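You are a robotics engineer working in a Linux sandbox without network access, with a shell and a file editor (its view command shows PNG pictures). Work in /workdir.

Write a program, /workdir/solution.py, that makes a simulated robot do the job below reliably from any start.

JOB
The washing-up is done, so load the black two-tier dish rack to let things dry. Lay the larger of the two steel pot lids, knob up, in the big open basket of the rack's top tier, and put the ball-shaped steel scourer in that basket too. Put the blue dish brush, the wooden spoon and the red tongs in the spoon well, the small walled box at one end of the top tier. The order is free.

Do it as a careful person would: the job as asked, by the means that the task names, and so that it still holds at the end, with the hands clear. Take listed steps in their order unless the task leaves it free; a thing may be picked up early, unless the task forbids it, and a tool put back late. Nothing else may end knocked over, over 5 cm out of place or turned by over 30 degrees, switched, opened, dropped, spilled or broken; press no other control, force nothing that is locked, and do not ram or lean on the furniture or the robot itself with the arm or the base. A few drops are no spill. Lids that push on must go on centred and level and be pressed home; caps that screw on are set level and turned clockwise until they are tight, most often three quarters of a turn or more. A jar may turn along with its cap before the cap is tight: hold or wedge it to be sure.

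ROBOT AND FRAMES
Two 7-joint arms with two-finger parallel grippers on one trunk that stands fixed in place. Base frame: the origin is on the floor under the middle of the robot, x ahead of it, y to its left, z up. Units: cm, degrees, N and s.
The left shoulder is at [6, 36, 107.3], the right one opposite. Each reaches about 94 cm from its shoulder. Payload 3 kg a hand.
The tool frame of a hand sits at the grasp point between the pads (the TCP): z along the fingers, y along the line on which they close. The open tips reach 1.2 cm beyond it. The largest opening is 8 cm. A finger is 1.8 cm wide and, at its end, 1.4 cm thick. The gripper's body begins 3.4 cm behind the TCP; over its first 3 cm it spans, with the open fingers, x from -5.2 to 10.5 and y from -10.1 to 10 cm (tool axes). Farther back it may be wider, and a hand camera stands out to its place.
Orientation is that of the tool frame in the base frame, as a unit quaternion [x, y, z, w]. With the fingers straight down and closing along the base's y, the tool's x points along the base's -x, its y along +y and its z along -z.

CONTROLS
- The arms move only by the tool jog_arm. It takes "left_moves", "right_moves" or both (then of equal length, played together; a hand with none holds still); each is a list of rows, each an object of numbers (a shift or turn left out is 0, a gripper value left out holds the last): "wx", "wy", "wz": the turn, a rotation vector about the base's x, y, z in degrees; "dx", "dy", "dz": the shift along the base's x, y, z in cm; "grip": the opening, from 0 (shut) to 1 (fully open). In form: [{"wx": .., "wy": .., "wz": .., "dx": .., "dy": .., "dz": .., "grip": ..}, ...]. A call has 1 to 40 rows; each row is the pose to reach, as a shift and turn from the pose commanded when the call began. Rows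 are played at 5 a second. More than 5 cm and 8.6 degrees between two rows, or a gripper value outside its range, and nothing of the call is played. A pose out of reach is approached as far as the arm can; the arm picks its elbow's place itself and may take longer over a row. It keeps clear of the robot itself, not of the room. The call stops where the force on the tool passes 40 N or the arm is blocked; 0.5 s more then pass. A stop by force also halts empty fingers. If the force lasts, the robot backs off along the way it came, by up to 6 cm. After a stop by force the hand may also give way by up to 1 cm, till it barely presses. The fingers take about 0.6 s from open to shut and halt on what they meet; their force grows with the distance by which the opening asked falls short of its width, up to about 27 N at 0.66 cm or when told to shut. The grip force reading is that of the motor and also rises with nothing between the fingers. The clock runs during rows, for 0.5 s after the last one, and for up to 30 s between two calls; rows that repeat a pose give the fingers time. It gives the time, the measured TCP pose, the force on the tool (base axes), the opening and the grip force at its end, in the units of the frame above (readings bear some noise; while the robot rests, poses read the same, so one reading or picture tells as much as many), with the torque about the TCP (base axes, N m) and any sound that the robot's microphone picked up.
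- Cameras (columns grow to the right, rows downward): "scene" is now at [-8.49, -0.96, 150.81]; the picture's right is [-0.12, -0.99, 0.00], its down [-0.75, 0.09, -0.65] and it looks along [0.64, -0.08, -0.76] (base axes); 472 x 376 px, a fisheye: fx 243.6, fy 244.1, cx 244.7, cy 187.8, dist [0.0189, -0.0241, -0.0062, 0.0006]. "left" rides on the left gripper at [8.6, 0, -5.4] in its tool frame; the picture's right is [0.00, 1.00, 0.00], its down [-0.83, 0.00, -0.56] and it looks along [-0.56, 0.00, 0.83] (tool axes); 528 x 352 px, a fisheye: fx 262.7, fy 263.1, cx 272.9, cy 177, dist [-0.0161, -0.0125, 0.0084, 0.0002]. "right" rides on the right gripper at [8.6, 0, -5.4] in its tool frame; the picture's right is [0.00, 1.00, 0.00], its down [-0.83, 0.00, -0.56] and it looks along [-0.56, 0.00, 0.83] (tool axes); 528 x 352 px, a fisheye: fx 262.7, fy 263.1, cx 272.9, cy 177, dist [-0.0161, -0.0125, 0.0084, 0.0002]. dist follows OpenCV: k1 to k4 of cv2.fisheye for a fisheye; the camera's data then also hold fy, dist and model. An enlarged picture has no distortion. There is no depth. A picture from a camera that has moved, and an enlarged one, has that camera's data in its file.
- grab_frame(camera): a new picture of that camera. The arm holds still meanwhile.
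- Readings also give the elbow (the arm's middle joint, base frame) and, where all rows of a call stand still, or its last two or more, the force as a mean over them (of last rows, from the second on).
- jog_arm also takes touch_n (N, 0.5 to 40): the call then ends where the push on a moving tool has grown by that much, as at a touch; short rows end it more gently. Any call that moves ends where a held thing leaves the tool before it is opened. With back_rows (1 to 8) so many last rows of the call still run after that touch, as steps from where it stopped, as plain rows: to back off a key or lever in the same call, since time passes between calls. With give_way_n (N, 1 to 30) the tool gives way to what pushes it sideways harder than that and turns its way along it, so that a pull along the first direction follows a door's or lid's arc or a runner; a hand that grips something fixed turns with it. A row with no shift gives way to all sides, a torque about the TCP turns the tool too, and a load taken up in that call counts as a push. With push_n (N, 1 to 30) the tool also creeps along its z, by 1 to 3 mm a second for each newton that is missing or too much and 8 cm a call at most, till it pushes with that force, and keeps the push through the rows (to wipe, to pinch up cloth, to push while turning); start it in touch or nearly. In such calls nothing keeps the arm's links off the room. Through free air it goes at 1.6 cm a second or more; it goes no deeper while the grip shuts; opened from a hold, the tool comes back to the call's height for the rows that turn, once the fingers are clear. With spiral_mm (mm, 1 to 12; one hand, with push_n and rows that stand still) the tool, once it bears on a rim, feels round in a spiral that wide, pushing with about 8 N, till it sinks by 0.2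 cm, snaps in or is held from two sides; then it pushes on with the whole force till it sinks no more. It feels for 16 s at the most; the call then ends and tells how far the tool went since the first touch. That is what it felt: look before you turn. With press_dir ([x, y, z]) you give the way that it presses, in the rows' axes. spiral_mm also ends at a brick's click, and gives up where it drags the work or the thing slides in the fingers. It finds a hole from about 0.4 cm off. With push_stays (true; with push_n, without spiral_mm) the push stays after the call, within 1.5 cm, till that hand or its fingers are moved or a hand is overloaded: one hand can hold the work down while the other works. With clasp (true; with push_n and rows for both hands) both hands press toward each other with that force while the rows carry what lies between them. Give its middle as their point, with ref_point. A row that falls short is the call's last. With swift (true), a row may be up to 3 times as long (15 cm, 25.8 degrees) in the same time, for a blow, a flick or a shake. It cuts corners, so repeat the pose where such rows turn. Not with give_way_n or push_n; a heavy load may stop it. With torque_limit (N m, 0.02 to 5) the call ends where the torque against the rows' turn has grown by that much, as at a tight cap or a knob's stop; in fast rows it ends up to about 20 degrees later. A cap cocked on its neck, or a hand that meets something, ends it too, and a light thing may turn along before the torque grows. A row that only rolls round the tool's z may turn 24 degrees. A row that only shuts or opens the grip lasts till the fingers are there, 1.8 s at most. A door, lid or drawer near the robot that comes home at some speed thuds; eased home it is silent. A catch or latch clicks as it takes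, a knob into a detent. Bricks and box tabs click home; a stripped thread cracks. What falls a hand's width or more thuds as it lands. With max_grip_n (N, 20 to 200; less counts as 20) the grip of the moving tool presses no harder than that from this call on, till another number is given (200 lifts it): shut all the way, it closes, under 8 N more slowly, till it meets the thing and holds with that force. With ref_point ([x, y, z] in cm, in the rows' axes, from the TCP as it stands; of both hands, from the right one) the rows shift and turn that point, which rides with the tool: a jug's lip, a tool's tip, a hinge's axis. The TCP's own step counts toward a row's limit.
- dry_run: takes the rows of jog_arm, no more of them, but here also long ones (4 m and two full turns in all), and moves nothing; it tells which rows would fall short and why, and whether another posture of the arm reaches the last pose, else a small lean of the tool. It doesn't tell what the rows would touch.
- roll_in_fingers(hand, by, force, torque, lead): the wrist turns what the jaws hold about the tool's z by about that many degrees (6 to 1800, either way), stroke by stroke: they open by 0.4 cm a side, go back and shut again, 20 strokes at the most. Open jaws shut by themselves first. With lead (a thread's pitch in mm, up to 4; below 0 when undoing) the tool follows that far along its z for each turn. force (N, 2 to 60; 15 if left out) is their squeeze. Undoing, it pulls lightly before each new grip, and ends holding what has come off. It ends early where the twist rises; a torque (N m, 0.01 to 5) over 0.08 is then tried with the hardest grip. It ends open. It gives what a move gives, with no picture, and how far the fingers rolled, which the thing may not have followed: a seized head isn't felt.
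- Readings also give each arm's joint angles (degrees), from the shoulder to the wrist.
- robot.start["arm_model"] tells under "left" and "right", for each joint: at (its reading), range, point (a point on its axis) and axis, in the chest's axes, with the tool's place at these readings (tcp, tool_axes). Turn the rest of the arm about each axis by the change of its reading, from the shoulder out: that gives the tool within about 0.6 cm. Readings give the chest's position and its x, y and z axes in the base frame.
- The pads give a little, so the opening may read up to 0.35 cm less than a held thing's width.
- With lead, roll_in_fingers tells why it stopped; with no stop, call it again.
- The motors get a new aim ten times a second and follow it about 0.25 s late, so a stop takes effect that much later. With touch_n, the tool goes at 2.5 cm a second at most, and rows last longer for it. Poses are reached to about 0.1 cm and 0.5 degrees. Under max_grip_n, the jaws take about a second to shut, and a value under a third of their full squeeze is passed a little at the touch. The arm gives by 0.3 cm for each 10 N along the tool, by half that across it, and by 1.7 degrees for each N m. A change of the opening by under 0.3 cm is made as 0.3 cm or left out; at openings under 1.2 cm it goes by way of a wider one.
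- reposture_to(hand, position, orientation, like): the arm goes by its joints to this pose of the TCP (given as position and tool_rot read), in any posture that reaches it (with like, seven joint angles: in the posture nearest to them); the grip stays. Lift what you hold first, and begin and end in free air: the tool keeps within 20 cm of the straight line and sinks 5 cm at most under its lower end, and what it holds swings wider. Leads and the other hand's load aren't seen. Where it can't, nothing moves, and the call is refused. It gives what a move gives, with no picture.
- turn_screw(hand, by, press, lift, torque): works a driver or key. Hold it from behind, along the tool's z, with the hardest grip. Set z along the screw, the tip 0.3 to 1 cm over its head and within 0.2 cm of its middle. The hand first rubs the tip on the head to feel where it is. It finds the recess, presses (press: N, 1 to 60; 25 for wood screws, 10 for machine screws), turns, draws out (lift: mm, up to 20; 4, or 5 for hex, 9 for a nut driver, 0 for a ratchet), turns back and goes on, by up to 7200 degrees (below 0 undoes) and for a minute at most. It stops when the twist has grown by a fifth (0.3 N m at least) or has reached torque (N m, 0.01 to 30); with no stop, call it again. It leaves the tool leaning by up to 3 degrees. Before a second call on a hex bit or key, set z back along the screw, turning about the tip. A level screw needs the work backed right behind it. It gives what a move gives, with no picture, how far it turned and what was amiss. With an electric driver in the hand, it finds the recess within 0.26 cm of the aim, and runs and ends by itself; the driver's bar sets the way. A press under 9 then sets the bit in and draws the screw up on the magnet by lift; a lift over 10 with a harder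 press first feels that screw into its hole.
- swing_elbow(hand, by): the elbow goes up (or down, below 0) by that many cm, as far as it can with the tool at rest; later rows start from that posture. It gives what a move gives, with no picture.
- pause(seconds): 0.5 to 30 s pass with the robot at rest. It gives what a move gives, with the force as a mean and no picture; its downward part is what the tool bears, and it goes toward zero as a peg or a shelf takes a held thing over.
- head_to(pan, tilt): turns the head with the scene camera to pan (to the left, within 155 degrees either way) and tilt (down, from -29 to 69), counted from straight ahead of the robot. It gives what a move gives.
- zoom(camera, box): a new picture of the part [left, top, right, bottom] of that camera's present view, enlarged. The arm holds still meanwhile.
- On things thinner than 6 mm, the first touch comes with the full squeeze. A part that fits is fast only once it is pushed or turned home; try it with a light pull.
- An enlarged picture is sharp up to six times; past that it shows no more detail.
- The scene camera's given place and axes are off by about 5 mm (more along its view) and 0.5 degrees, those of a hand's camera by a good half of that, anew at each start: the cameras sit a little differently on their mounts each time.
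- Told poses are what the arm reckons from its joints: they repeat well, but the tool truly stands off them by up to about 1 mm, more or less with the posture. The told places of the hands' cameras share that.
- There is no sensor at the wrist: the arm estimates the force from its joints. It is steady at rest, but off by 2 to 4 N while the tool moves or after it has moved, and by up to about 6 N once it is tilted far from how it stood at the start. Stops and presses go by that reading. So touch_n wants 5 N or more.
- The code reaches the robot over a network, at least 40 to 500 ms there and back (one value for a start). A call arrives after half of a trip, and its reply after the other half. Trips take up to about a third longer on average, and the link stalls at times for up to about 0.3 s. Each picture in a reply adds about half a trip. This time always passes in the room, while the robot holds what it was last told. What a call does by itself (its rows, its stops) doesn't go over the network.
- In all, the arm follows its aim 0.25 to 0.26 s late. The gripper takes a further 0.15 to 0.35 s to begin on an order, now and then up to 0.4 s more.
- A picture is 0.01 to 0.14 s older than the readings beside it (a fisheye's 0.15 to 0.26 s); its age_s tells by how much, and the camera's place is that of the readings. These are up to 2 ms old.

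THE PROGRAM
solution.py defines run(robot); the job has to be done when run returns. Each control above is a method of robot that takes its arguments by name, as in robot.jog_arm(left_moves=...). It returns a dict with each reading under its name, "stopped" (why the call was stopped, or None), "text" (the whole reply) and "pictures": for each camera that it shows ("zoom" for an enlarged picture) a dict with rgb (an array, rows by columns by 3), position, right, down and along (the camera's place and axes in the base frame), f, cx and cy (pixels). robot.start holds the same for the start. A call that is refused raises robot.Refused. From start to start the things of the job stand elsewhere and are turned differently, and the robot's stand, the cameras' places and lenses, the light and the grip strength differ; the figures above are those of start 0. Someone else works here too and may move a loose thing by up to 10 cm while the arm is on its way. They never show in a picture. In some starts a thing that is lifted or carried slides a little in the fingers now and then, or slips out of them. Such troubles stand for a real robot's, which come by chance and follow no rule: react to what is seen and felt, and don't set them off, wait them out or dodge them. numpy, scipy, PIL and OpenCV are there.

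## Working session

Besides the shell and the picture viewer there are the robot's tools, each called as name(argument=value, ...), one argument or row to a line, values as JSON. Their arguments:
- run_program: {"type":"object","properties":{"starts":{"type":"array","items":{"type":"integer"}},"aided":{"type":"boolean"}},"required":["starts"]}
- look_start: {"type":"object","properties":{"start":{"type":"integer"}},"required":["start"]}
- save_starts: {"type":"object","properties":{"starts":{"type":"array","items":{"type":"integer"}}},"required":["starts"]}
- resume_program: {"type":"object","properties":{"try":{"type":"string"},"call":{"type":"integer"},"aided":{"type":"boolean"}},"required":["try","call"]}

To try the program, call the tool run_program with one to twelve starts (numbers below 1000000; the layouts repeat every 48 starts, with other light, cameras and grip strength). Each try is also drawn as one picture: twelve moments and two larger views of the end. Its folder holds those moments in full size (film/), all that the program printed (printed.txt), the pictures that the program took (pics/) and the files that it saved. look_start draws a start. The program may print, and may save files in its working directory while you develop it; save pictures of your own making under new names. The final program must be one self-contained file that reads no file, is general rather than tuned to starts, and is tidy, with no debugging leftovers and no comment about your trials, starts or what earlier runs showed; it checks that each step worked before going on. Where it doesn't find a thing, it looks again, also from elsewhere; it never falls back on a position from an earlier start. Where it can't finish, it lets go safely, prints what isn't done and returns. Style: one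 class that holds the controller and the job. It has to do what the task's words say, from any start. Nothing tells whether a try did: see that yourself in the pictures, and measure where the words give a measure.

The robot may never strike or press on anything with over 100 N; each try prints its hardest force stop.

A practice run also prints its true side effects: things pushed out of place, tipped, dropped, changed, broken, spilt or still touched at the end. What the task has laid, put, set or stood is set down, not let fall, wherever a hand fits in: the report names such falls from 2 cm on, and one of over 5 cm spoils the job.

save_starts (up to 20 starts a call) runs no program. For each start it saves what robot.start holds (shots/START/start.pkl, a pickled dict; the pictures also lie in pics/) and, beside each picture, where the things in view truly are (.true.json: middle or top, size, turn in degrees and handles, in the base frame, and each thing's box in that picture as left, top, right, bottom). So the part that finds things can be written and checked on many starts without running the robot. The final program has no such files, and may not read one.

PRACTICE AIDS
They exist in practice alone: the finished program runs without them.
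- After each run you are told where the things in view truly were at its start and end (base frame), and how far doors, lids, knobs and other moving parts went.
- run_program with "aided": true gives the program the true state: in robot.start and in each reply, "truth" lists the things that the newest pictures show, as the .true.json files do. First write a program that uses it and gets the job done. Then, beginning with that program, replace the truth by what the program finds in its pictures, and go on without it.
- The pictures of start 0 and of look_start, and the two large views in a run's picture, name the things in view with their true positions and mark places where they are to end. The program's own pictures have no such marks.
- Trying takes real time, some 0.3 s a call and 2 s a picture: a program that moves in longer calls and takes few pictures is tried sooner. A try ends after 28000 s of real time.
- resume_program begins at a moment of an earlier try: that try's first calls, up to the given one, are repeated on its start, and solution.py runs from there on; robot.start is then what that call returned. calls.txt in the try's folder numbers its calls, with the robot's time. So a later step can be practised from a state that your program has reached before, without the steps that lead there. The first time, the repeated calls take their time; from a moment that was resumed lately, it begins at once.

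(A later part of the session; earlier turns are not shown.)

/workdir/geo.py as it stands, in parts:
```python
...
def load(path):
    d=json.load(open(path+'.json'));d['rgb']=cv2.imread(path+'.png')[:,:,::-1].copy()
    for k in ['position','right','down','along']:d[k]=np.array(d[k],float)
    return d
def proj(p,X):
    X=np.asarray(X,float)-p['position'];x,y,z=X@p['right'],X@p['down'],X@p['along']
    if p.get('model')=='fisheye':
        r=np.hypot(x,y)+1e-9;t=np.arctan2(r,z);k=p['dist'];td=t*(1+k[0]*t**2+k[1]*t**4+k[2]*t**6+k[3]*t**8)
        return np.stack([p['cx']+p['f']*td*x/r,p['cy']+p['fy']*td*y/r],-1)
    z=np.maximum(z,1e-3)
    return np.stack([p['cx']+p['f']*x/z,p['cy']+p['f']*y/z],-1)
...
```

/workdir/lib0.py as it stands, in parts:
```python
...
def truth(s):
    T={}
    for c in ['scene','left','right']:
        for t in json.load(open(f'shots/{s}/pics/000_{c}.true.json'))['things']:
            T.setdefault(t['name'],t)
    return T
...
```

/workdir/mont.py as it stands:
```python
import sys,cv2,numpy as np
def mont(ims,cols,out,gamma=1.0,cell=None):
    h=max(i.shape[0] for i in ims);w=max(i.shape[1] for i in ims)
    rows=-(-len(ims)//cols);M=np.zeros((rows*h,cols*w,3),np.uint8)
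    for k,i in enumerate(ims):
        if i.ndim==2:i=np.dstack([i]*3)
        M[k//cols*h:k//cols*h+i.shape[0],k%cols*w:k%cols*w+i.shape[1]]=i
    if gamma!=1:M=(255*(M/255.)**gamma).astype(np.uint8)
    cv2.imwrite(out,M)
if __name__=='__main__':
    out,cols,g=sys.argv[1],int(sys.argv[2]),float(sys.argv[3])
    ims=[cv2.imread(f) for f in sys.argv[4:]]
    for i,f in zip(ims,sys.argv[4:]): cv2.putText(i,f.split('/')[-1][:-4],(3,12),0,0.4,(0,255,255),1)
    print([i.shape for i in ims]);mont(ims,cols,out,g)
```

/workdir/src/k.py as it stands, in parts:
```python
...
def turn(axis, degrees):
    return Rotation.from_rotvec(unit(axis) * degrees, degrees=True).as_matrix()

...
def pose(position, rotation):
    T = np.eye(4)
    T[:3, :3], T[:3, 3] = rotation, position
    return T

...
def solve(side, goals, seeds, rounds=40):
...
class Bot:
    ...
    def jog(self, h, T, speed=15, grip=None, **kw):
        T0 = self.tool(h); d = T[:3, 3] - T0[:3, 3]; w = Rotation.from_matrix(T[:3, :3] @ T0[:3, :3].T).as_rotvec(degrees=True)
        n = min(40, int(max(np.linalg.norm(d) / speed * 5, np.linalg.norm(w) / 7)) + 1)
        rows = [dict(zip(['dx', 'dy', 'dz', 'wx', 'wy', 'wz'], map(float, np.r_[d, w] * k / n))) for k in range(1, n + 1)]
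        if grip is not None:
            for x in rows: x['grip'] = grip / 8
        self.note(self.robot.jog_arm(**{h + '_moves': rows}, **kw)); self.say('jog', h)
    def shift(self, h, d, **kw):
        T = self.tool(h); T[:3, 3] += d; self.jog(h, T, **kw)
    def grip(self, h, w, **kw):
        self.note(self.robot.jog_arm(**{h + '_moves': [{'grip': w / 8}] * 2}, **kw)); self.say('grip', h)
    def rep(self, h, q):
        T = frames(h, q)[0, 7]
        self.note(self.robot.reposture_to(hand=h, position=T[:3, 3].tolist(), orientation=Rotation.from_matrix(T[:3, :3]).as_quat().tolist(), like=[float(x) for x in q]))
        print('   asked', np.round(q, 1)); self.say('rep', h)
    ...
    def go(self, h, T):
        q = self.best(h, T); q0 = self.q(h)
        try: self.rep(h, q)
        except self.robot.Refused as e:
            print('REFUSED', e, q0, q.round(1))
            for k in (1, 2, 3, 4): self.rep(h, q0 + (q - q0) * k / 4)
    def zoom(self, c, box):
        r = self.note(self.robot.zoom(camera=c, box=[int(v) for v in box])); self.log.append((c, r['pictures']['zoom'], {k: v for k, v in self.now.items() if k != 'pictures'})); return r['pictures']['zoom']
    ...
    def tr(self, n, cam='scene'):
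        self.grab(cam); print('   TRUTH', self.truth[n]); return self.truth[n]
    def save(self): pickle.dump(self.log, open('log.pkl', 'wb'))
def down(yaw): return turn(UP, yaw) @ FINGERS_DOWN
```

```bash
cd /workdir; R=runs/008_start0; cut -c1-260 $R/printed.txt | head -48; cat $R/calls.txt | tr '\n' ';'; python3 mont.py a.png 3 0.7 $R/pics/*zoom.png
```

```text
   asked [-11.6 -18.   -5.2 118.9  -1.6  79.1 -16.2]
  1.9 rep left [49.94, 50.02, 119.99] F [-1.0, 0.2, 1.4] w 8.0 0.1 q [-10.7, -18.1, -6.0, 119.0, -1.9, 79.0, -16.0] None []
   asked [31.8  1.6  9.  82.7 -0.3 95.7  0.8]
  4.2 rep right [48.03, -0.1, 129.98] F [0.0, 0.1, -0.6] w 8.0 0.0 q [21.5, 1.5, 19.4, 83.0, -0.6, 95.5, 1.1] None []
[[ 60.75015882  53.99124568 -29.71359567  65.52260309  25.88812031
   66.67531965 -10.67167029]] [ True]
   asked [ 66.1  34.4 -35.5  52.2  19.4  98.1  -3.6]
  6.8 rep right [53.92, 13.95, 122.01] F [-0.5, 0.7, -0.3] w 8.0 0.0 q [66.9, 34.3, -36.7, 52.8, 20.0, 98.0, -3.8] None []
  9.5 jog right [58.04, 16.05, 105.01] F [0.6, 0.9, -0.1] w 6.98 0.0 q [67.3, 41.6, -35.0, 67.2, 23.0, 77.8, -7.4] None []
 11.1 jog right [62.43, 15.47, 96.04] F [1.7, 0.9, -1.1] w 6.98 0.0 q [60.9, 51.4, -31.2, 62.8, 25.3, 72.0, -10.1] None []
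 13.6 jog right [62.42, 15.55, 90.98] F [1.8, 1.9, -0.1] w 6.98 0.1 q [60.6, 54.1, -29.6, 65.3, 25.8, 66.8, -10.6] None []
 15.6 grip right [62.41, 15.55, 90.97] F [0.6, 1.4, 1.0] w 4.02 26.9 q [60.5, 54.3, -29.5, 64.9, 25.8, 67.1, -10.5] None []
 17.4 jog right [62.36, 15.57, 95.0] F [1.5, -0.2, -0.8] w 4.02 26.6 q [61.5, 52.2, -32.0, 63.2, 26.1, 71.4, -10.4] None []
 19.1 pause right [62.35, 15.56, 94.98] F [1.4, -0.1, -0.8] w 4.02 27.0 q [61.5, 52.3, -31.9, 63.2, 26.1, 71.4, -10.4] None []
 21.3 jog right [57.1, 16.94, 99.96] F [0.2, -0.3, -2.6] w 4.02 27.2 q [68.6, 42.8, -33.3, 72.5, 22.7, 71.3, -7.1] None []
 23.6 jog right [54.9, 13.05, 121.99] F [-0.9, -0.4, -2.9] w 4.02 27.0 q [65.0, 34.2, -35.3, 52.6, 19.1, 98.0, -4.5] None []
 27.4 jog right [64.47, -28.49, 122.02] F [-0.3, 0.9, -1.6] w 4.02 27.2 q [59.9, 9.0, -57.5, 90.1, 8.0, 84.9, 1.6] None []
   TRUTH {'name': 'large steel lid', 'centre': [64.4, -28.5, 120.0], 'size': [21.4, 21.4, 5.8], 'yaw': 62.0, 'tilt': 1, 'foot_top_z': [116.9, 123.0], 'handles': [[64.4, -28.5, 122.1]]}
 29.2 jog right [64.4, -28.54, 114.01] F [0.6, -0.6, -1.7] w 4.02 27.0 q [59.8, 8.2, -55.7, 102.3, 7.5, 73.0, 1.8] None []
 30.9 jog right [64.46, -28.5, 113.22] F [1.1, -0.5, -0.7] w 4.02 26.7 q [59.4, 8.6, -55.4, 103.1, 7.8, 71.9, 1.6] stopped in row 5 (right hand): the force on the tool changed by as much as was asked; the commanded pose now lies on the row's line, as far along
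   TRUTH {'name': 'large steel lid', 'centre': [64.4, -28.5, 111.2], 'size': [21.4, 21.4, 5.8], 'yaw': 62.0, 'tilt': 0, 'foot_top_z': [108.2, 114.1], 'handles': [[64.4, -28.5, 113.3]]}
 32.9 grip right [64.45, -28.5, 113.21] F [0.9, -0.7, 1.1] w 6.04 0.0 q [59.4, 8.6, -55.4, 103.1, 7.8, 71.9, 1.6] None []
 34.8 jog right [64.42, -28.53, 128.22] F [-0.5, -0.7, -1.2] w 6.04 0.0 q [53.3, 11.8, -53.7, 77.5, 10.0, 95.0, 0.8] None []
   TRUTH {'name': 'large steel lid', 'centre': [64.4, -28.5, 111.2], 'size': [21.4, 21.4, 5.8], 'yaw': 62.0, 'tilt': 0, 'foot_top_z': [108.2, 114.1], 'handles': [[64.4, -28.5, 113.3]]}
   asked [  1.2 -24.6 -15.4 109.1  -6.4  94.8 -13.5]
 38.2 rep right [44.97, -49.95, 130.08] F [-0.5, -0.7, -0.5] w 6.04 0.1 q [0.9, -24.6, -15.2, 108.9, -6.2, 94.9, -13.6] None []
   asked [ -18.9   16.    11.3  108.6   -3.7   55.8 -185.9]
 43.2 rep left [66.99, 45.02, 100.03] F [-0.4, 1.7, 1.2] w 8.0 0.2 q [-17.7, 15.9, 10.0, 108.6, -3.4, 55.8, -186.1] None []
 45.6 jog left [66.99, 44.98, 87.32] F [-0.8, 0.9, 1.4] w 4.02 0.0 q [-17.2, 27.1, 9.2, 112.5, -6.5, 40.9, -184.0] None []
 47.1 grip left [66.99, 44.99, 87.29] F [-0.9, 1.0, 1.2] w 1.05 27.2 q [-17.1, 27.2, 9.1, 112.5, -6.5, 40.8, -183.9] None []
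 49.1 jog left [66.95, 45.02, 102.31] F [-0.8, 0.5, -1.2] w 1.05 27.0 q [-18.9, 14.4, 11.3, 107.2, -3.4, 58.8, -186.0] None []
   TRUTH {'name': 'wooden spoon', 'centre': [65.0, 45.0, 101.9], 'size': [29.9, 4.8, 1.6], 'yaw': -180.0, 'tilt': 1, 'foot_top_z': [101.0, 102.7], 'handles': [[70.9, 45.0, 101.7]]}
 53.0 jog left [58.08, 21.96, 124.01] F [-1.1, 1.2, -0.6] w 1.05 27.2 q [-7.0, -3.9, 21.1, 97.9, 1.6, 85.7, -146.2] None []
REFUSED it found no way there; nothing moved [  -7.    -3.9   21.1   97.9    1.6   85.7 -146.2] [  0.7   0.2   2.6 110.7 102.4  91.3  68.9]
   asked [ -5.1  -2.9  16.5 101.1  26.8  87.1 -92.4]
 55.5 rep left [56.1, 16.47, 122.46] F [0.1, 1.9, -1.5] w 1.05 27.3 q [-8.0, -3.0, 19.2, 101.1, 27.0, 87.3, -92.6] None []
   asked [ -3.2  -1.9  11.8 104.3  52.   88.5 -38.6]
 57.7 rep left [55.89, 11.97, 124.5] F [1.2, 0.8, -0.1] w 1.05 27.3 q [-8.9, -1.7, 17.5, 104.0, 51.9, 88.9, -38.6] None []
   asked [ -1.2  -0.8   7.2 107.5  77.2  89.9  15.2]
 59.9 rep left [57.7, 10.37, 128.94] F [1.1, -0.8, -0.5] w 1.05 26.6 q [-9.8, -0.8, 15.6, 107.4, 77.2, 90.2, 14.8] None []
   asked [  0.7   0.2   2.6 110.7 102.4  91.3  68.9]
 62.1 rep left [61.31, 12.43, 134.11] F [1.3, 0.2, 0.0] w 1.05 26.8 q [-10.4, 0.2, 13.7, 110.7, 102.3, 91.3, 68.8] None []
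   TRUTH {'name': 'wooden spoon', 'centre': [61.3, 11.5, 132.2], 'size': [29.9, 4.8, 1.6], 'yaw': -90.0, 'tilt': 102, 'foot_top_z': [117.4, 147.0], 'handles': [[61.3, 12.6, 138.1]]}
 64.5 jog left [61.27, -4.08, 133.18] F [1.1, 1.4, -0.7] w 1.05 26.9 q [0.8, 7.7, 22.8, 102.5, 107.3, 71.8, 64.4] None []
 67.3 jog left [61.32, -2.6, 121.25] F [-0.1, 0.2, 0.5] w 1.05 27.1 q [-0.3, 13.0, 21.8, 111.1, 108.1, 77.1, 51.9] None []
 70.1 jog left [61.31, -2.62, 120.1] F [1.2, 0.7, 2.6] w 1.05 27.5 q [-0.2, 13.9, 21.7, 111.5, 108.1, 77.4, 50.6] stopped in row 10 (left hand): the force on the tool changed by as much as was asked; the commanded pose now lies on the row's line, as far along 
   TRUTH {'name': 'wooden spoon', 'centre': [61.3, -3.5, 118.2], 'size': [29.9, 4.8, 1.6], 'yaw': -91.0, 'tilt': 102, 'foot_top_z': [103.5, 133.0], 'handles': [[61.3, -2.4, 124.1]]}
 72.4 grip left [61.3, -2.61, 120.1] F [0.9, 1.0, 1.8] w 3.47 0.1 q [-0.2, 13.9, 21.7, 111.5, 108.1, 77.5, 50.6] None []
1 1.9 s reposture_to;2 4.2 s reposture_to;3 6.8 s reposture_to;4 9.5 s jog_arm;5 11.1 s jog_arm;6 11.3 s zoom;7 13.6 s jog_arm;8 15.6 s jog_arm;9 17.4 s jog_arm;10 19.1 s pause;11 19.4 s zoom;12 19.8 s zoom;13 21.3 s jog_arm;14 23.6 s jog_arm;15 27.4 s jog_arm;16 27.7 s grab_frame;17 29.2 s jog_arm;18 30.9 s jog_arm;19 31.2 s grab_frame;20 32.9 s jog_arm;21 34.8 s jog_arm;22 35.0 s grab_frame;23 35.4 s zoom;24 38.2 s reposture_to;25 43.2 s reposture_to;26 45.6 s jog_arm;27 47.1 s jog_arm;28 49.1 s jog_arm;29 49.4 s grab_frame;30 49.8 s zoom;31 53.0 s jog_arm;32 55.5 s reposture_to;33 57.7 s reposture_to;34 59.9 s reposture_to;35 62.1 s reposture_to;36 62.4 s grab_frame;37 64.5 s jog_arm;38 64.8 s zoom;39 67.3 s jog_arm;40 70.1 s jog_arm;41 70.3 s grab_frame;42 70.7 s zoom;43 72.4 s jog_arm;44 72.7 s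 grab_frame;45 74.8 s jog_arm;46 75.0 s grab_frame;47 105.9 s pause;48 106.2 s grab_frame;49 106.6 s zoom;[(528, 528, 3), (528, 528, 3), (472, 472, 3), (528, 528, 3), (528, 528, 3), (528, 528, 3), (528, 528, 3), (472, 472, 3)]
```

View /workdir/a.png

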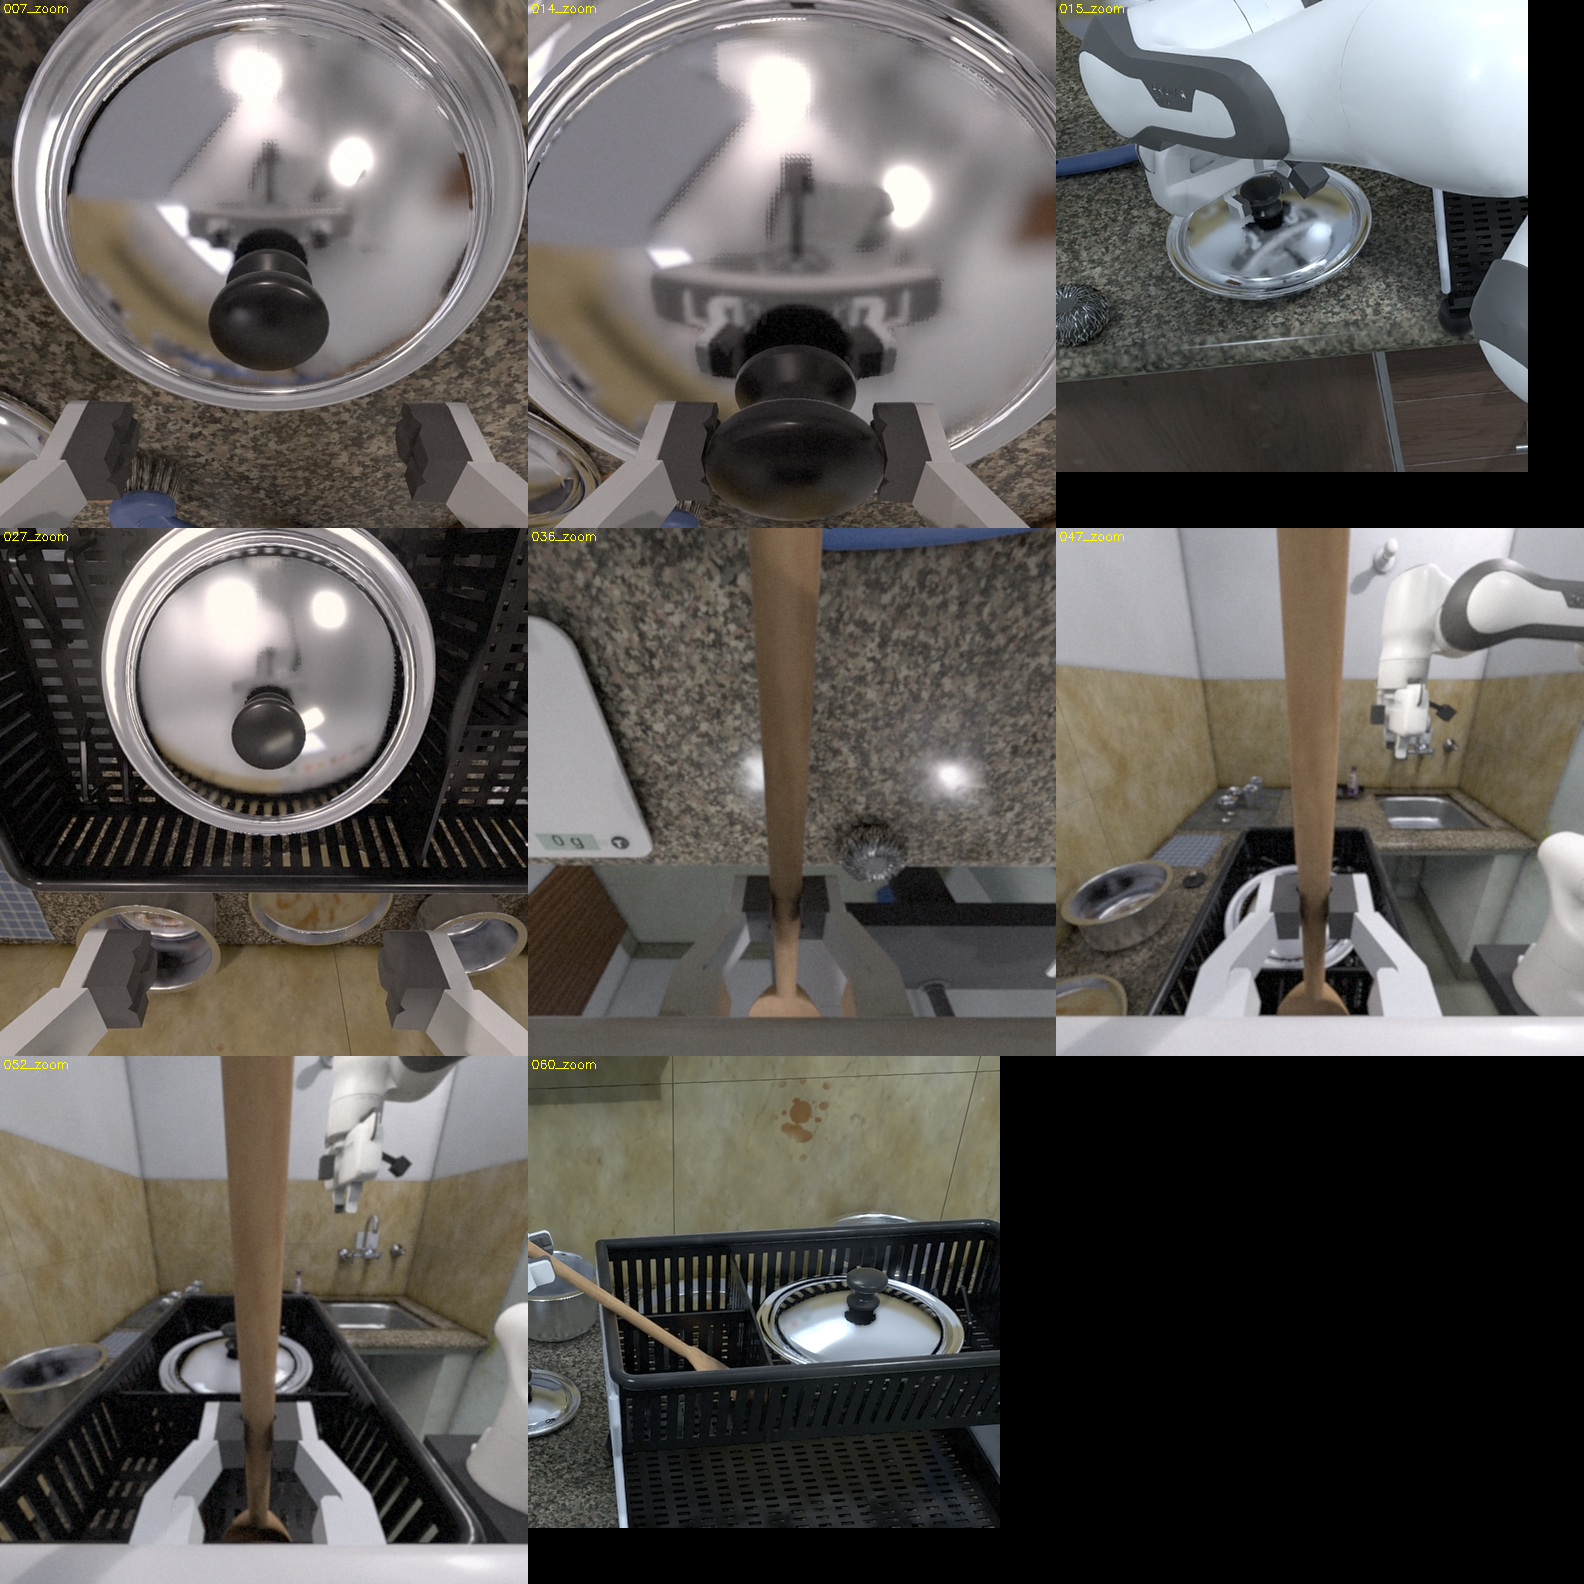

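```bash
cd /workdir; cat > t4.py <<'E'
from geo import *
from mont import mont
P={k:load('runs/005_start0/pics/%03d_zoom'%k) for k in [8,10,13,15,22,26]}
ims=[]
for k in [10,13,15,26]:
    p=P[k];S=1.8
    im=(255*(cv2.resize(p['rgb'][:,:,::-1],None,fx=S,fy=S,interpolation=2)/255.)**0.45).astype(np.uint8)
    def L(pts,c=(0,255,0)):
        for q in ((proj(p,np.array(pts,float))+.5)*S-.5): cv2.circle(im,tuple(int(round(v)) for v in q),2,c,-1)
    for j in range(8):
        y=-20.3-3.4*j
        for s in (-1,1): L([(64.45+s*a,y,z) for a,z in [(9.2,103.6),(8.2,108.0),(3.7,106.0),(2.8,103.6)]])
    L([(x,y,103.5) for x in np.linspace(53,75.9,8) for y in(-3.9,-46.4)],(0,0,255))
    L([(x,y,103.5) for y in np.linspace(-3.9,-46.4,12) for x in(53,75.9)],(0,0,255))
    ims.append(im)
mont(ims,2,'a.png')
E
python3 t4.py
```

```text
(no output)
```

View /workdir/a.png

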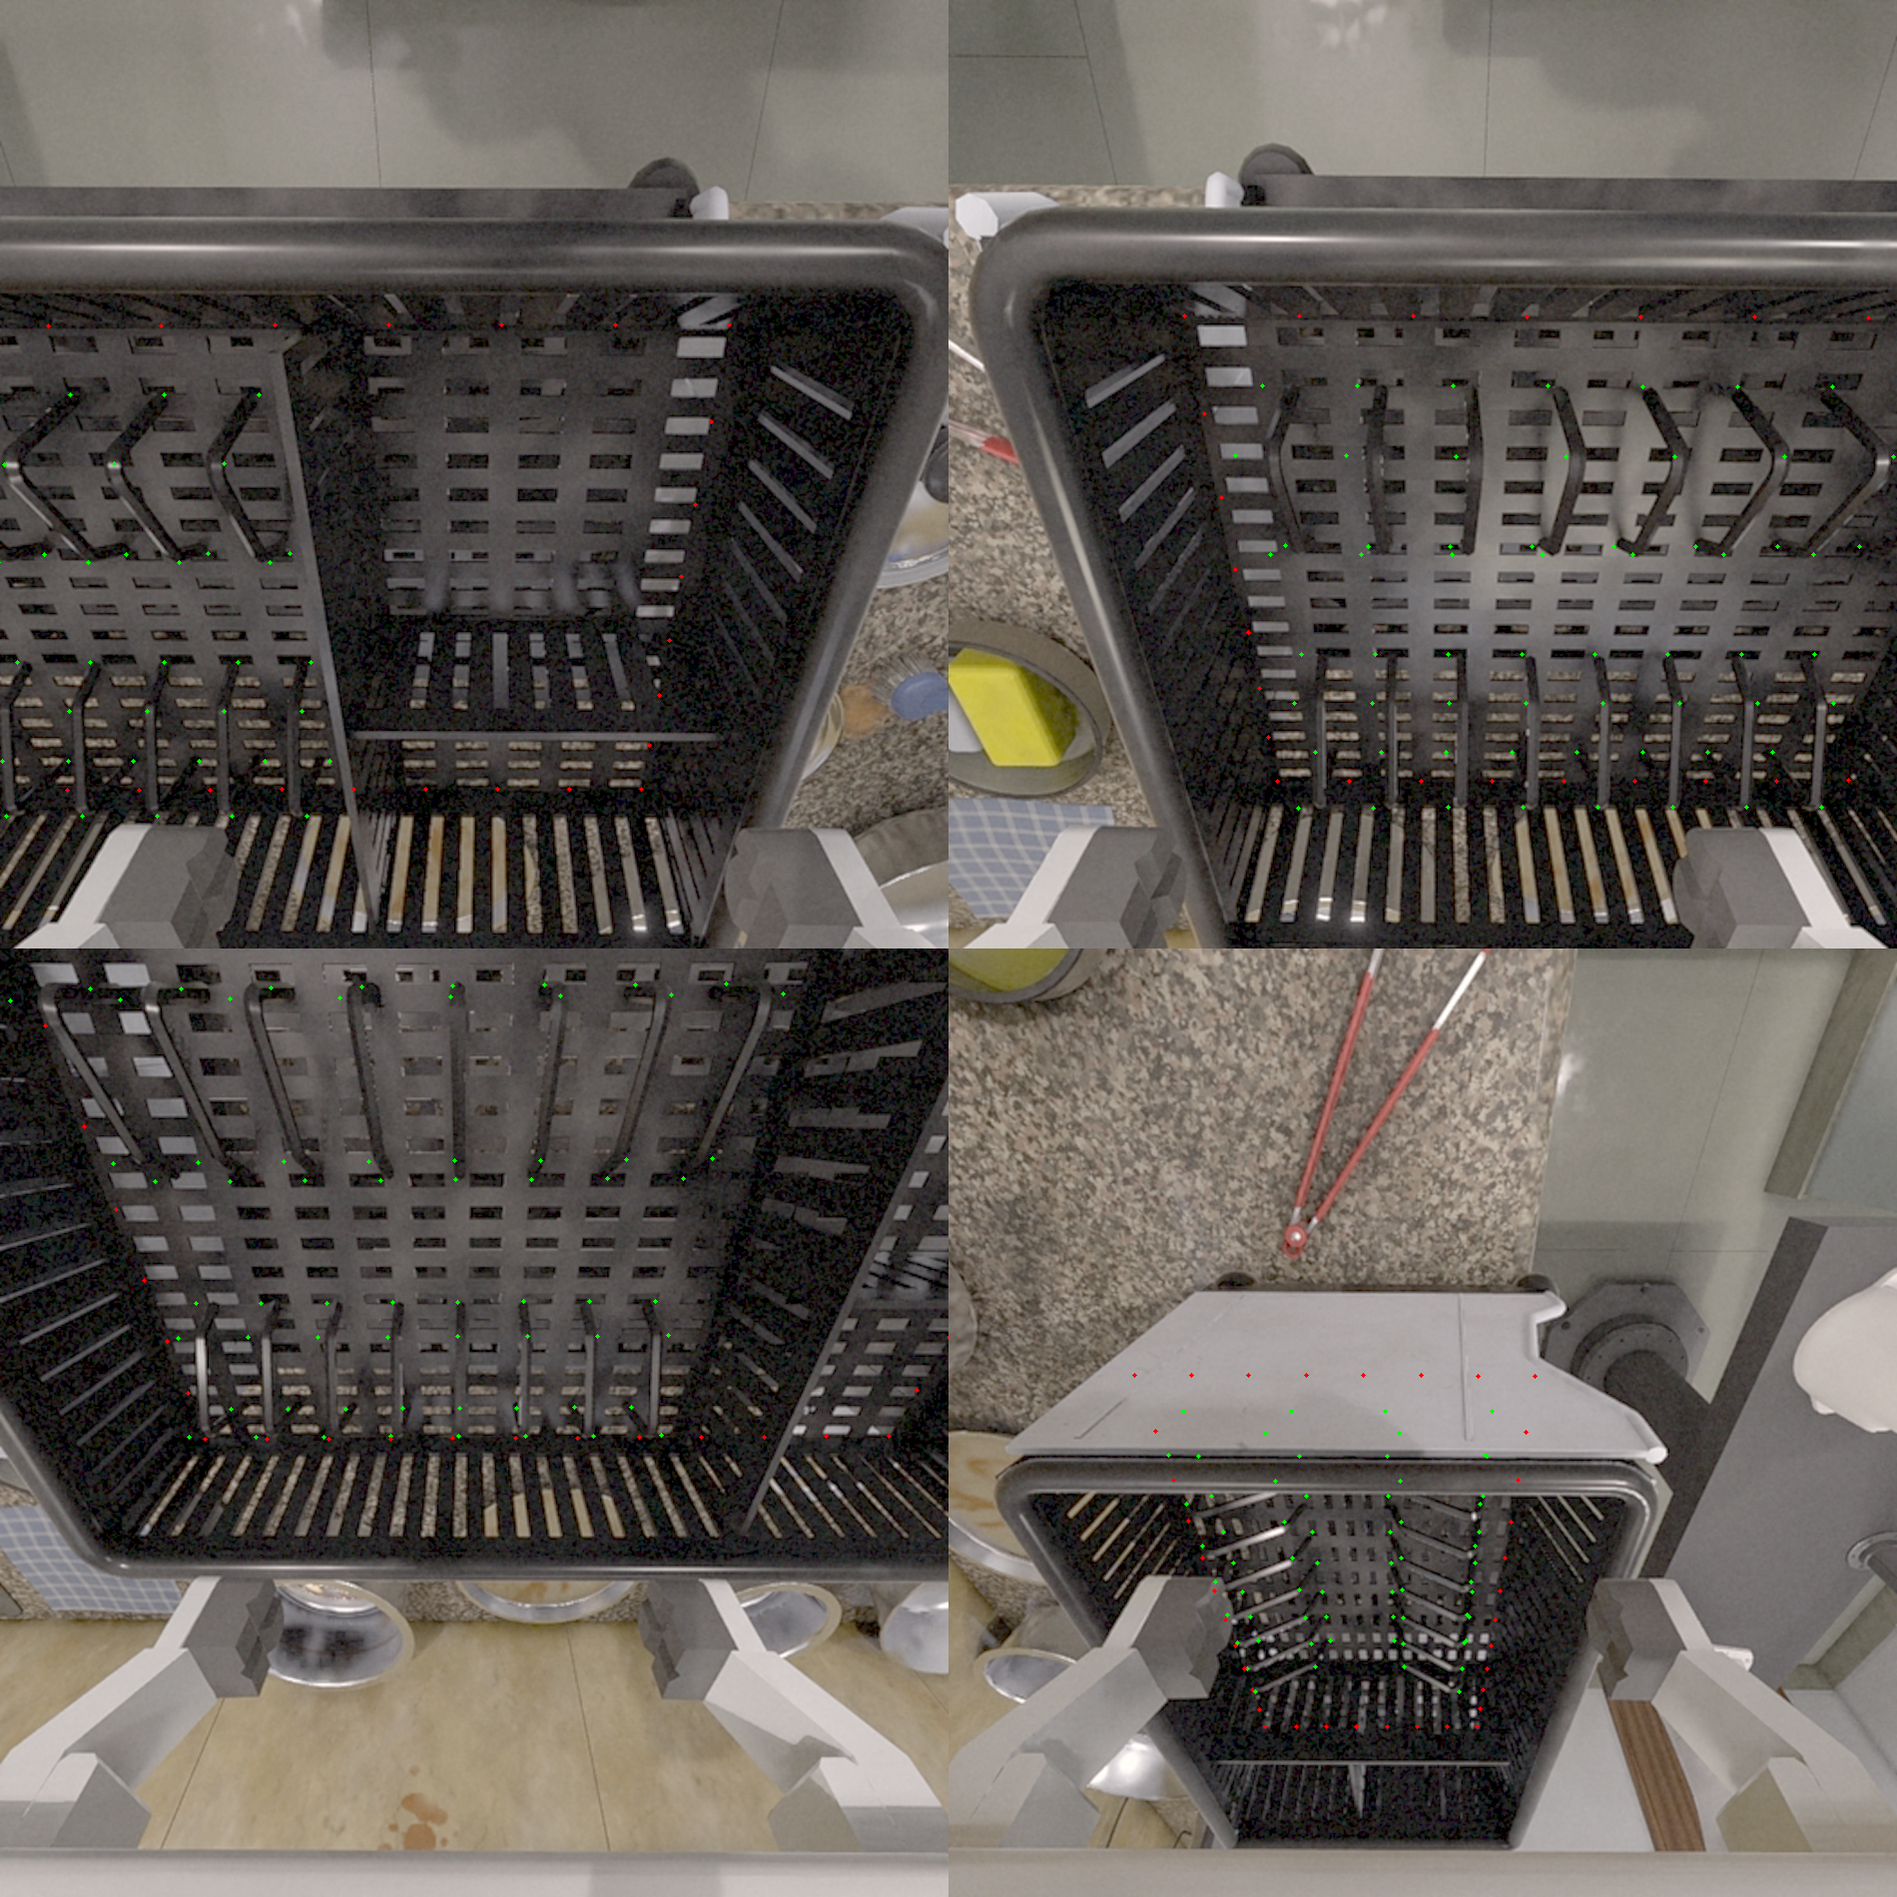

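```bash
cd /workdir; cat > src/e3.py <<'E'
def run(robot):
    b = Bot(robot)
    A = np.array
    for p, t in [([62, 32, 125], 5), ([72, 32, 120], 15), ([62, 50, 120], 5), ([62,15,120],5)]:
        b.go('left', pose(p, turn([0, 1, 0], t) @ down(0)))
        b.zoom('left', [100, 0, 450, 350])
    b.go('right', pose([62, -66, 122], turn([0, 1, 0], 10) @ down(0)))
    b.zoom('right', [100, 0, 450, 350])
    b.go('right', pose([70, -62, 118], turn([0, 1, 0], 10) @ down(0)))
    b.zoom('right', [100, 0, 450, 350])
    b.go('right', pose([45, -50, 130], down(0)))
    b.go('left', pose([54.5, 35.5, 98], down(0)))
    b.zoom('left', [130, 30, 410, 310])
    b.jog('left', pose([54.5, 35.5, 88.2], down(0)), speed=5, touch_n=8)
    b.zoom('left', [130, 70, 410, 350])
    b.grip('left', 0)
    b.shift('left', [0, 0, 3])
    b.zoom('left', [130, 70, 410, 350])
    b.tr('steel scourer')
    b.jog('left', pose([56, 17, 91], down(0)))
    b.shift('left', [0, 0, -4], speed=1.5, touch_n=6)
    b.grip('left', 8)
    b.shift('left', [0, 0, 10])
    b.go('left', pose([45, 50, 115], down(0)))
    s = b.tr('steel scourer')
    b.go('right', pose([48, 0, 130], down(40)))
    T = pose(s['centre'][:2] + [88.2], down(42))
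    q, ok = solve('right', T, [75, 50, -50, 50, 0, 80, 0]); print(q, ok)
    H = T.copy(); H[:3, 3] = [54, 14, 122]
    qh, ok = solve('right', H, q); b.rep('right', qh[0])
    H[:3, 3] = [56, 17, 96]; b.jog('right', H, grip=8)
    b.jog('right', T, speed=5)
    b.grip('right', 0)
    H[:3, 3] = [55, 14, 122]; b.jog('right', H)
    b.jog('right', pose([64.4, -42.6, 122], down(90)))
    b.tr('steel scourer')
    b.shift('right', [0, 0, -9])
    b.zoom('right', [100, 0, 450, 350])
    b.shift('right', [0, 0, -8], speed=1.5, touch_n=6)
    b.tr('steel scourer', 'right')
    b.zoom('right', [100, 0, 450, 350])
    b.grip('right', 8)
    b.shift('right', [0, 0, 15])
    b.tr('steel scourer', 'right'); print(b.truth['large steel lid'])
    b.zoom('right', [100, 0, 450, 350])
    b.save()
E
cat src/k.py src/e3.py > solution.py
```

```text
(no output)
```

resume_program(
  try="runs/008_start0",
  call=24,
  aided=true,
)

```text
start 0: the program ran to its end; ended at 121 s after 44 calls; force stops 0; side effects: dish rack was pushed out of place; scourer is still touched; dish rack is still touched; picture: runs/009_start0/film.png
truly, at the start (base frame, cm): large steel lid middle [62.4, 15.5, 88.9], turned 104.0 degrees; dish rack top basket top [64.4, -31.5, 103.6], turned -180.0 degrees; steel scourer middle [54.5, 35.5, 87.7], turned -125.0 degrees; dish brush middle [81.0, 31.0, 88.0], turned -88.0 degrees; dish rack spoon well top [59.0, -9.8, 103.6], turned -180.0 degrees; wooden spoon middle [65.0, 45.0, 86.8], turned 180.0 degrees; tongs middle [63.8, -62.4, 87.5], turned -122.0 degrees; dish rack middle [62.5, -24.4, 99.7], turned -180.0 degrees
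truly, at the end (base frame, cm): large steel lid middle [64.9, -27.6, 121.7], turned 61.0 degrees; dish rack top basket top [64.7, -32.6, 115.2], turned 179.0 degrees; steel scourer middle [64.6, -42.6, 121.0], turned -77.0 degrees; dish brush middle [81.0, 31.0, 88.0], turned -88.0 degrees; dish rack spoon well top [59.7, -11.5, 109.4], turned 179.0 degrees; wooden spoon middle [65.0, 45.0, 86.8], turned 180.0 degrees; tongs middle [63.8, -62.4, 87.5], turned -122.0 degrees; dish rack middle [63.0, -26.8, 109.6], turned 179.0 degrees; kitchen scale tare button middle [56.4, 62.5, 87.9], slid to -0.0 (shut 0.0, open 0.2); kitchen scale middle [65.0, 68.0, 86.9], turned -90.0 degrees
truly, parts that move: kitchen scale tare button slides from 0 (shut) to 2 (open) mm: -0 at the start, -0 to -0 on the way, -0 at the end; top drawer slides from 0 (shut) to 515 (open) mm: -0 at the start, -0 to -0 on the way, -0 at the end; kettle switch turns from 0 (shut) to 14 (open) degrees: 0 at the start, 0 to 0 on the way, 0 at the end; kettle lid turns from 0 (shut) to 82 (open) degrees: -0 at the start, -0 to -0 on the way, -0 at the end; right low cupboard door turns from 0 (shut) to 108 (open) degrees: 0 at the start, 0 to 0 on the way, 0 at the end
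ed [31.8  1.6  9.  82.7 -0.3 95.7  0.8]
 85.8 rep right [48.05, -0.07, 130.01] F [0.0, -1.1, 0.0] w 6.04 0.1 q [27.3, 1.6, 13.6, 82.8, -0.6, 95.6, 1.1] None []
[[ 68.60029356  48.5698708  -29.88412877  80.14391868  26.07842765
   58.17760158  -8.68622572]] [ True]
   asked [ 66.6  34.6 -36.5  52.2  20.   98.2  -3.8]
 88.1 rep right [54.06, 14.0, 122.07] F [0.5, 0.9, 1.6] w 6.04 0.0 q [66.6, 34.6, -36.6, 52.2, 20.0, 98.2, -3.9] None []
 90.7 jog right [55.95, 17.0, 95.99] F [0.3, 0.0, -0.1] w 8.0 0.0 q [70.6, 43.4, -33.5, 78.0, 24.6, 65.8, -7.8] None []
 93.8 jog right [56.13, 16.9, 88.15] F [0.5, -1.4, 0.2] w 8.0 0.1 q [68.8, 48.7, -30.1, 80.2, 26.4, 58.1, -8.9] None []
 95.9 grip right [56.13, 16.9, 88.15] F [0.6, -1.4, 0.1] w 4.13 21.8 q [68.8, 48.7, -30.1, 80.2, 26.4, 58.1, -8.9] None []
 99.0 jog right [54.94, 14.03, 121.89] F [-1.0, -0.4, -0.2] w 3.98 23.7 q [62.8, 37.4, -34.0, 46.8, 20.2, 100.6, -3.6] None []
103.8 jog right [64.47, -42.56, 122.07] F [-0.4, -1.0, -1.7] w 3.98 22.7 q [46.7, 9.0, -58.0, 90.0, 7.6, 85.1, -101.2] None []
   TRUTH {'name': 'steel scourer', 'centre': [64.5, -42.6, 121.7], 'size': [7.4, 7.4, 3.5], 'yaw': -77.0, 'tilt': 0, 'foot_top_z': [119.9, 123.5]}
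105.8 jog right [64.45, -42.53, 113.0] F [1.6, 2.5, -2.0] w 4.02 23.4 q [46.2, 8.5, -55.7, 103.5, 7.3, 71.7, -101.6] None []
111.6 jog right [64.45, -42.63, 106.69] F [0.5, -0.2, 1.0] w 3.98 22.9 q [46.4, 12.2, -56.2, 110.0, 11.2, 63.5, -104.3] stopped in row 23 (right hand): the force on the tool changed by as much as was asked; the commanded pose now lies on the row's line, as far along as the tool got ["stopped in row 23 (right hand): the force on the tool changed by as much as was asked; the commanded pose now lies on the row's line, as far along as the tool got"]
   TRUTH {'name': 'steel scourer', 'centre': [64.4, -42.6, 106.3], 'size': [7.4, 7.4, 3.5], 'yaw': -77.0, 'tilt': 0, 'foot_top_z': [104.5, 108.1]}
118.3 grip right [64.45, -42.63, 106.68] F [0.4, -0.9, 0.8] w 4.1 0.0 q [46.4, 12.2, -56.2, 110.0, 11.2, 63.4, -104.3] None []
120.3 jog right [64.58, -42.63, 121.26] F [0.6, 1.0, -14.6] w 4.13 0.1 q [45.9, 7.9, -55.0, 91.8, 2.7, 83.0, -99.4] None []
   TRUTH {'name': 'steel scourer', 'centre': [64.6, -42.6, 121.0], 'size': [7.4, 7.4, 3.5], 'yaw': -77.0, 'tilt': 4, 'foot_top_z': [118.9, 123.0]}
{'name': 'large steel lid', 'centre': [64.9, -27.6, 121.7], 'size': [21.4, 21.4, 5.8], 'yaw': 60.0, 'tilt': 15, 'foot_top_z': [115.1, 128.3], 'handles': [[64.9, -27.0, 123.8]]}
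```

```bash
cd /workdir; R=runs/009_start0; cut -c1-220 $R/printed.txt | head -32; cat $R/calls.txt | tr '\n' ';'; F=($R/pics/*zoom.png); echo ${#F[@]}; python3 mont.py a.png 3 0.6 ${F[@]: -6}; python3 mont.py b.png 3 0.7 ${F[@]: -12:6}
```

```text
   asked [ 4.   4.6 -0.1 85.4  0.4 95.   4. ]
 41.0 rep left [62.01, 32.12, 125.03] F [0.3, 1.4, 0.9] w 8.0 0.1 q [-1.3, 4.7, 5.4, 85.3, 0.0, 95.0, 4.1] None []
   asked [  2.3  46.3   2.6  26.8  -0.9 121.8   4. ]
 44.8 rep left [71.95, 31.99, 120.02] F [0.3, 0.4, 1.2] w 8.0 0.0 q [3.0, 46.5, 0.7, 26.3, 0.3, 122.0, 3.8] None []
   asked [-13.    6.2  -0.6  90.8  -1.1  87.9 -13.6]
 48.0 rep left [61.97, 50.02, 120.02] F [-0.2, 0.3, -0.9] w 8.0 0.1 q [-11.8, 6.3, -1.9, 90.5, -1.1, 88.3, -13.8] None []
   asked [17.4 10.2  2.9 85.5  1.2 89.  20.2]
 51.0 rep left [61.97, 15.13, 119.98] F [-0.1, -0.9, 0.6] w 8.0 0.1 q [15.2, 10.0, 5.2, 85.9, 0.9, 88.8, 20.4] None []
   asked [-21.2  23.9  -7.8  62.4  -1.7 102.7 -28.8]
 53.7 rep right [61.96, -66.0, 121.99] F [-0.5, -1.3, 0.4] w 6.04 0.0 q [-20.5, 23.9, -8.8, 62.4, -1.4, 102.8, -29.1] None []
   asked [-20.2  41.8  -1.5  38.7  -2.8 108.8 -22.1]
 55.8 rep right [69.97, -61.91, 118.07] F [-0.8, -2.0, -1.0] w 6.04 0.0 q [-17.8, 41.7, -6.9, 39.1, 0.5, 108.6, -23.2] None []
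   asked [-22.3 -23.5   1.9 109.2   0.8  94.3 -20.5]
 59.1 rep right [44.97, -49.93, 130.06] F [0.2, 0.2, -1.4] w 6.04 0.0 q [-21.0, -23.5, 1.1, 109.0, 0.3, 94.5, -20.0] None []
   asked [  2.5  -3.5  -1.9 137.4  -0.2  46.2   0.7]
 62.3 rep left [54.51, 35.52, 98.0] F [-0.3, 0.3, 0.0] w 8.0 0.0 q [4.4, -3.4, -3.8, 137.2, -0.4, 46.5, 0.9] None []
 67.4 jog left [54.5, 35.48, 88.21] F [-1.4, 1.0, 1.1] w 8.0 0.0 q [4.3, 8.2, -3.5, 140.6, 1.0, 31.1, 0.0] None []
 69.9 grip left [54.49, 35.48, 88.22] F [-1.4, 0.8, 0.9] w 4.84 18.6 q [4.3, 8.2, -3.5, 140.6, 1.0, 31.1, 0.0] None []
 71.0 jog left [54.45, 35.5, 91.21] F [-0.1, 0.4, 0.3] w 4.06 24.9 q [4.3, 4.0, -3.6, 140.3, 0.4, 35.4, 0.4] None []
   TRUTH {'name': 'steel scourer', 'centre': [54.5, 35.5, 90.8], 'size': [7.4, 7.4, 3.5], 'yaw': -125.0, 'tilt': 0, 'foot_top_z': [89.0, 92.5]}
 74.0 jog left [56.02, 16.89, 91.02] F [-2.3, 1.4, 0.0] w 4.02 24.5 q [15.9, 11.4, 5.0, 130.2, -1.7, 38.2, 21.8] None []
 77.1 jog left [56.07, 16.95, 88.24] F [-1.2, 1.1, 1.6] w 4.02 24.0 q [15.9, 14.8, 4.8, 130.5, -2.0, 34.5, 21.9] stopped in row 12 (left hand): the force on the tool changed by as much as was asked; the commanded pose no
 78.6 grip left [56.07, 16.96, 88.23] F [-1.4, 0.9, 1.3] w 8.0 0.1 q [15.9, 14.8, 4.8, 130.5, -1.9, 34.5, 21.9] None []
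 80.2 jog left [56.03, 16.99, 98.16] F [0.1, 0.9, -0.6] w 8.0 0.0 q [15.5, 4.1, 5.3, 127.6, -0.4, 48.1, 20.8] None []
   asked [-14.8 -26.1  -4.2 133.5  -1.9  72.6 -18. ]
 82.2 rep left [44.99, 50.03, 115.05] F [-0.7, 1.3, 0.5] w 8.0 0.1 q [-14.5, -26.2, -4.6, 133.4, -2.0, 72.7, -18.2] None []
   TRUTH {'name': 'steel scourer', 'centre': [56.1, 16.9, 87.7], 'size': [7.4, 7.4, 3.5], 'yaw': -125.0, 'tilt': 0, 'foot_top_z': [86.0, 89.5]}
   asked [31.8  1.6  9.  82.7 -0.3 95.7  0.8]
 85.8 rep right [48.05, -0.07, 130.01] F [0.0, -1.1, 0.0] w 6.04 0.1 q [27.3, 1.6, 13.6, 82.8, -0.6, 95.6, 1.1] None []
[[ 68.60029356  48.5698708  -29.88412877  80.14391868  26.07842765
   58.17760158  -8.68622572]] [ True]
   asked [ 66.6  34.6 -36.5  52.2  20.   98.2  -3.8]
1 1.9 s reposture_to;2 4.2 s reposture_to;3 6.8 s reposture_to;4 9.5 s jog_arm;5 11.1 s jog_arm;6 11.3 s zoom;7 13.6 s jog_arm;8 15.6 s jog_arm;9 17.4 s jog_arm;10 19.1 s pause;11 19.4 s zoom;12 19.8 s zoom;13 21.3 s jog_arm;14 23.6 s jog_arm;15 27.4 s jog_arm;16 27.7 s grab_frame;17 29.2 s jog_arm;18 30.9 s jog_arm;19 31.2 s grab_frame;20 32.9 s jog_arm;21 34.8 s jog_arm;22 35.0 s grab_frame;23 35.4 s zoom;24 38.2 s reposture_to;25 41.0 s reposture_to;26 41.2 s zoom;27 44.8 s reposture_to;28 45.0 s zoom;29 48.0 s reposture_to;30 48.2 s zoom;31 51.0 s reposture_to;32 51.2 s zoom;33 53.7 s reposture_to;34 54.0 s zoom;35 55.8 s reposture_to;36 56.0 s zoom;37 59.1 s reposture_to;38 62.3 s reposture_to;39 62.6 s zoom;40 67.4 s jog_arm;41 67.7 s zoom;42 69.9 s jog_arm;43 71.0 s jog_arm;44 71.3 s zoom;45 71.7 s grab_frame;46 74.0 s jog_arm;47 77.1 s jog_arm;48 78.6 s jog_arm;49 80.2 s jog_arm;50 82.2 s reposture_to;51 82.5 s grab_frame;52 85.8 s reposture_to;53 88.1 s reposture_to;54 90.7 s jog_arm;55 93.8 s jog_arm;56 95.9 s jog_arm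;57 99.0 s jog_arm;58 103.8 s jog_arm;59 104.1 s grab_frame;60 105.8 s jog_arm;61 106.0 s zoom;62 111.6 s jog_arm;63 111.9 s grab_frame;64 112.2 s zoom;65 118.3 s jog_arm;66 120.3 s jog_arm;67 120.6 s grab_frame;68 121.0 s zoom;12
[(528, 528, 3), (528, 528, 3), (528, 528, 3), (528, 528, 3), (528, 528, 3), (528, 528, 3)]
[(528, 528, 3), (528, 528, 3), (528, 528, 3), (528, 528, 3), (528, 528, 3), (528, 528, 3)]
```

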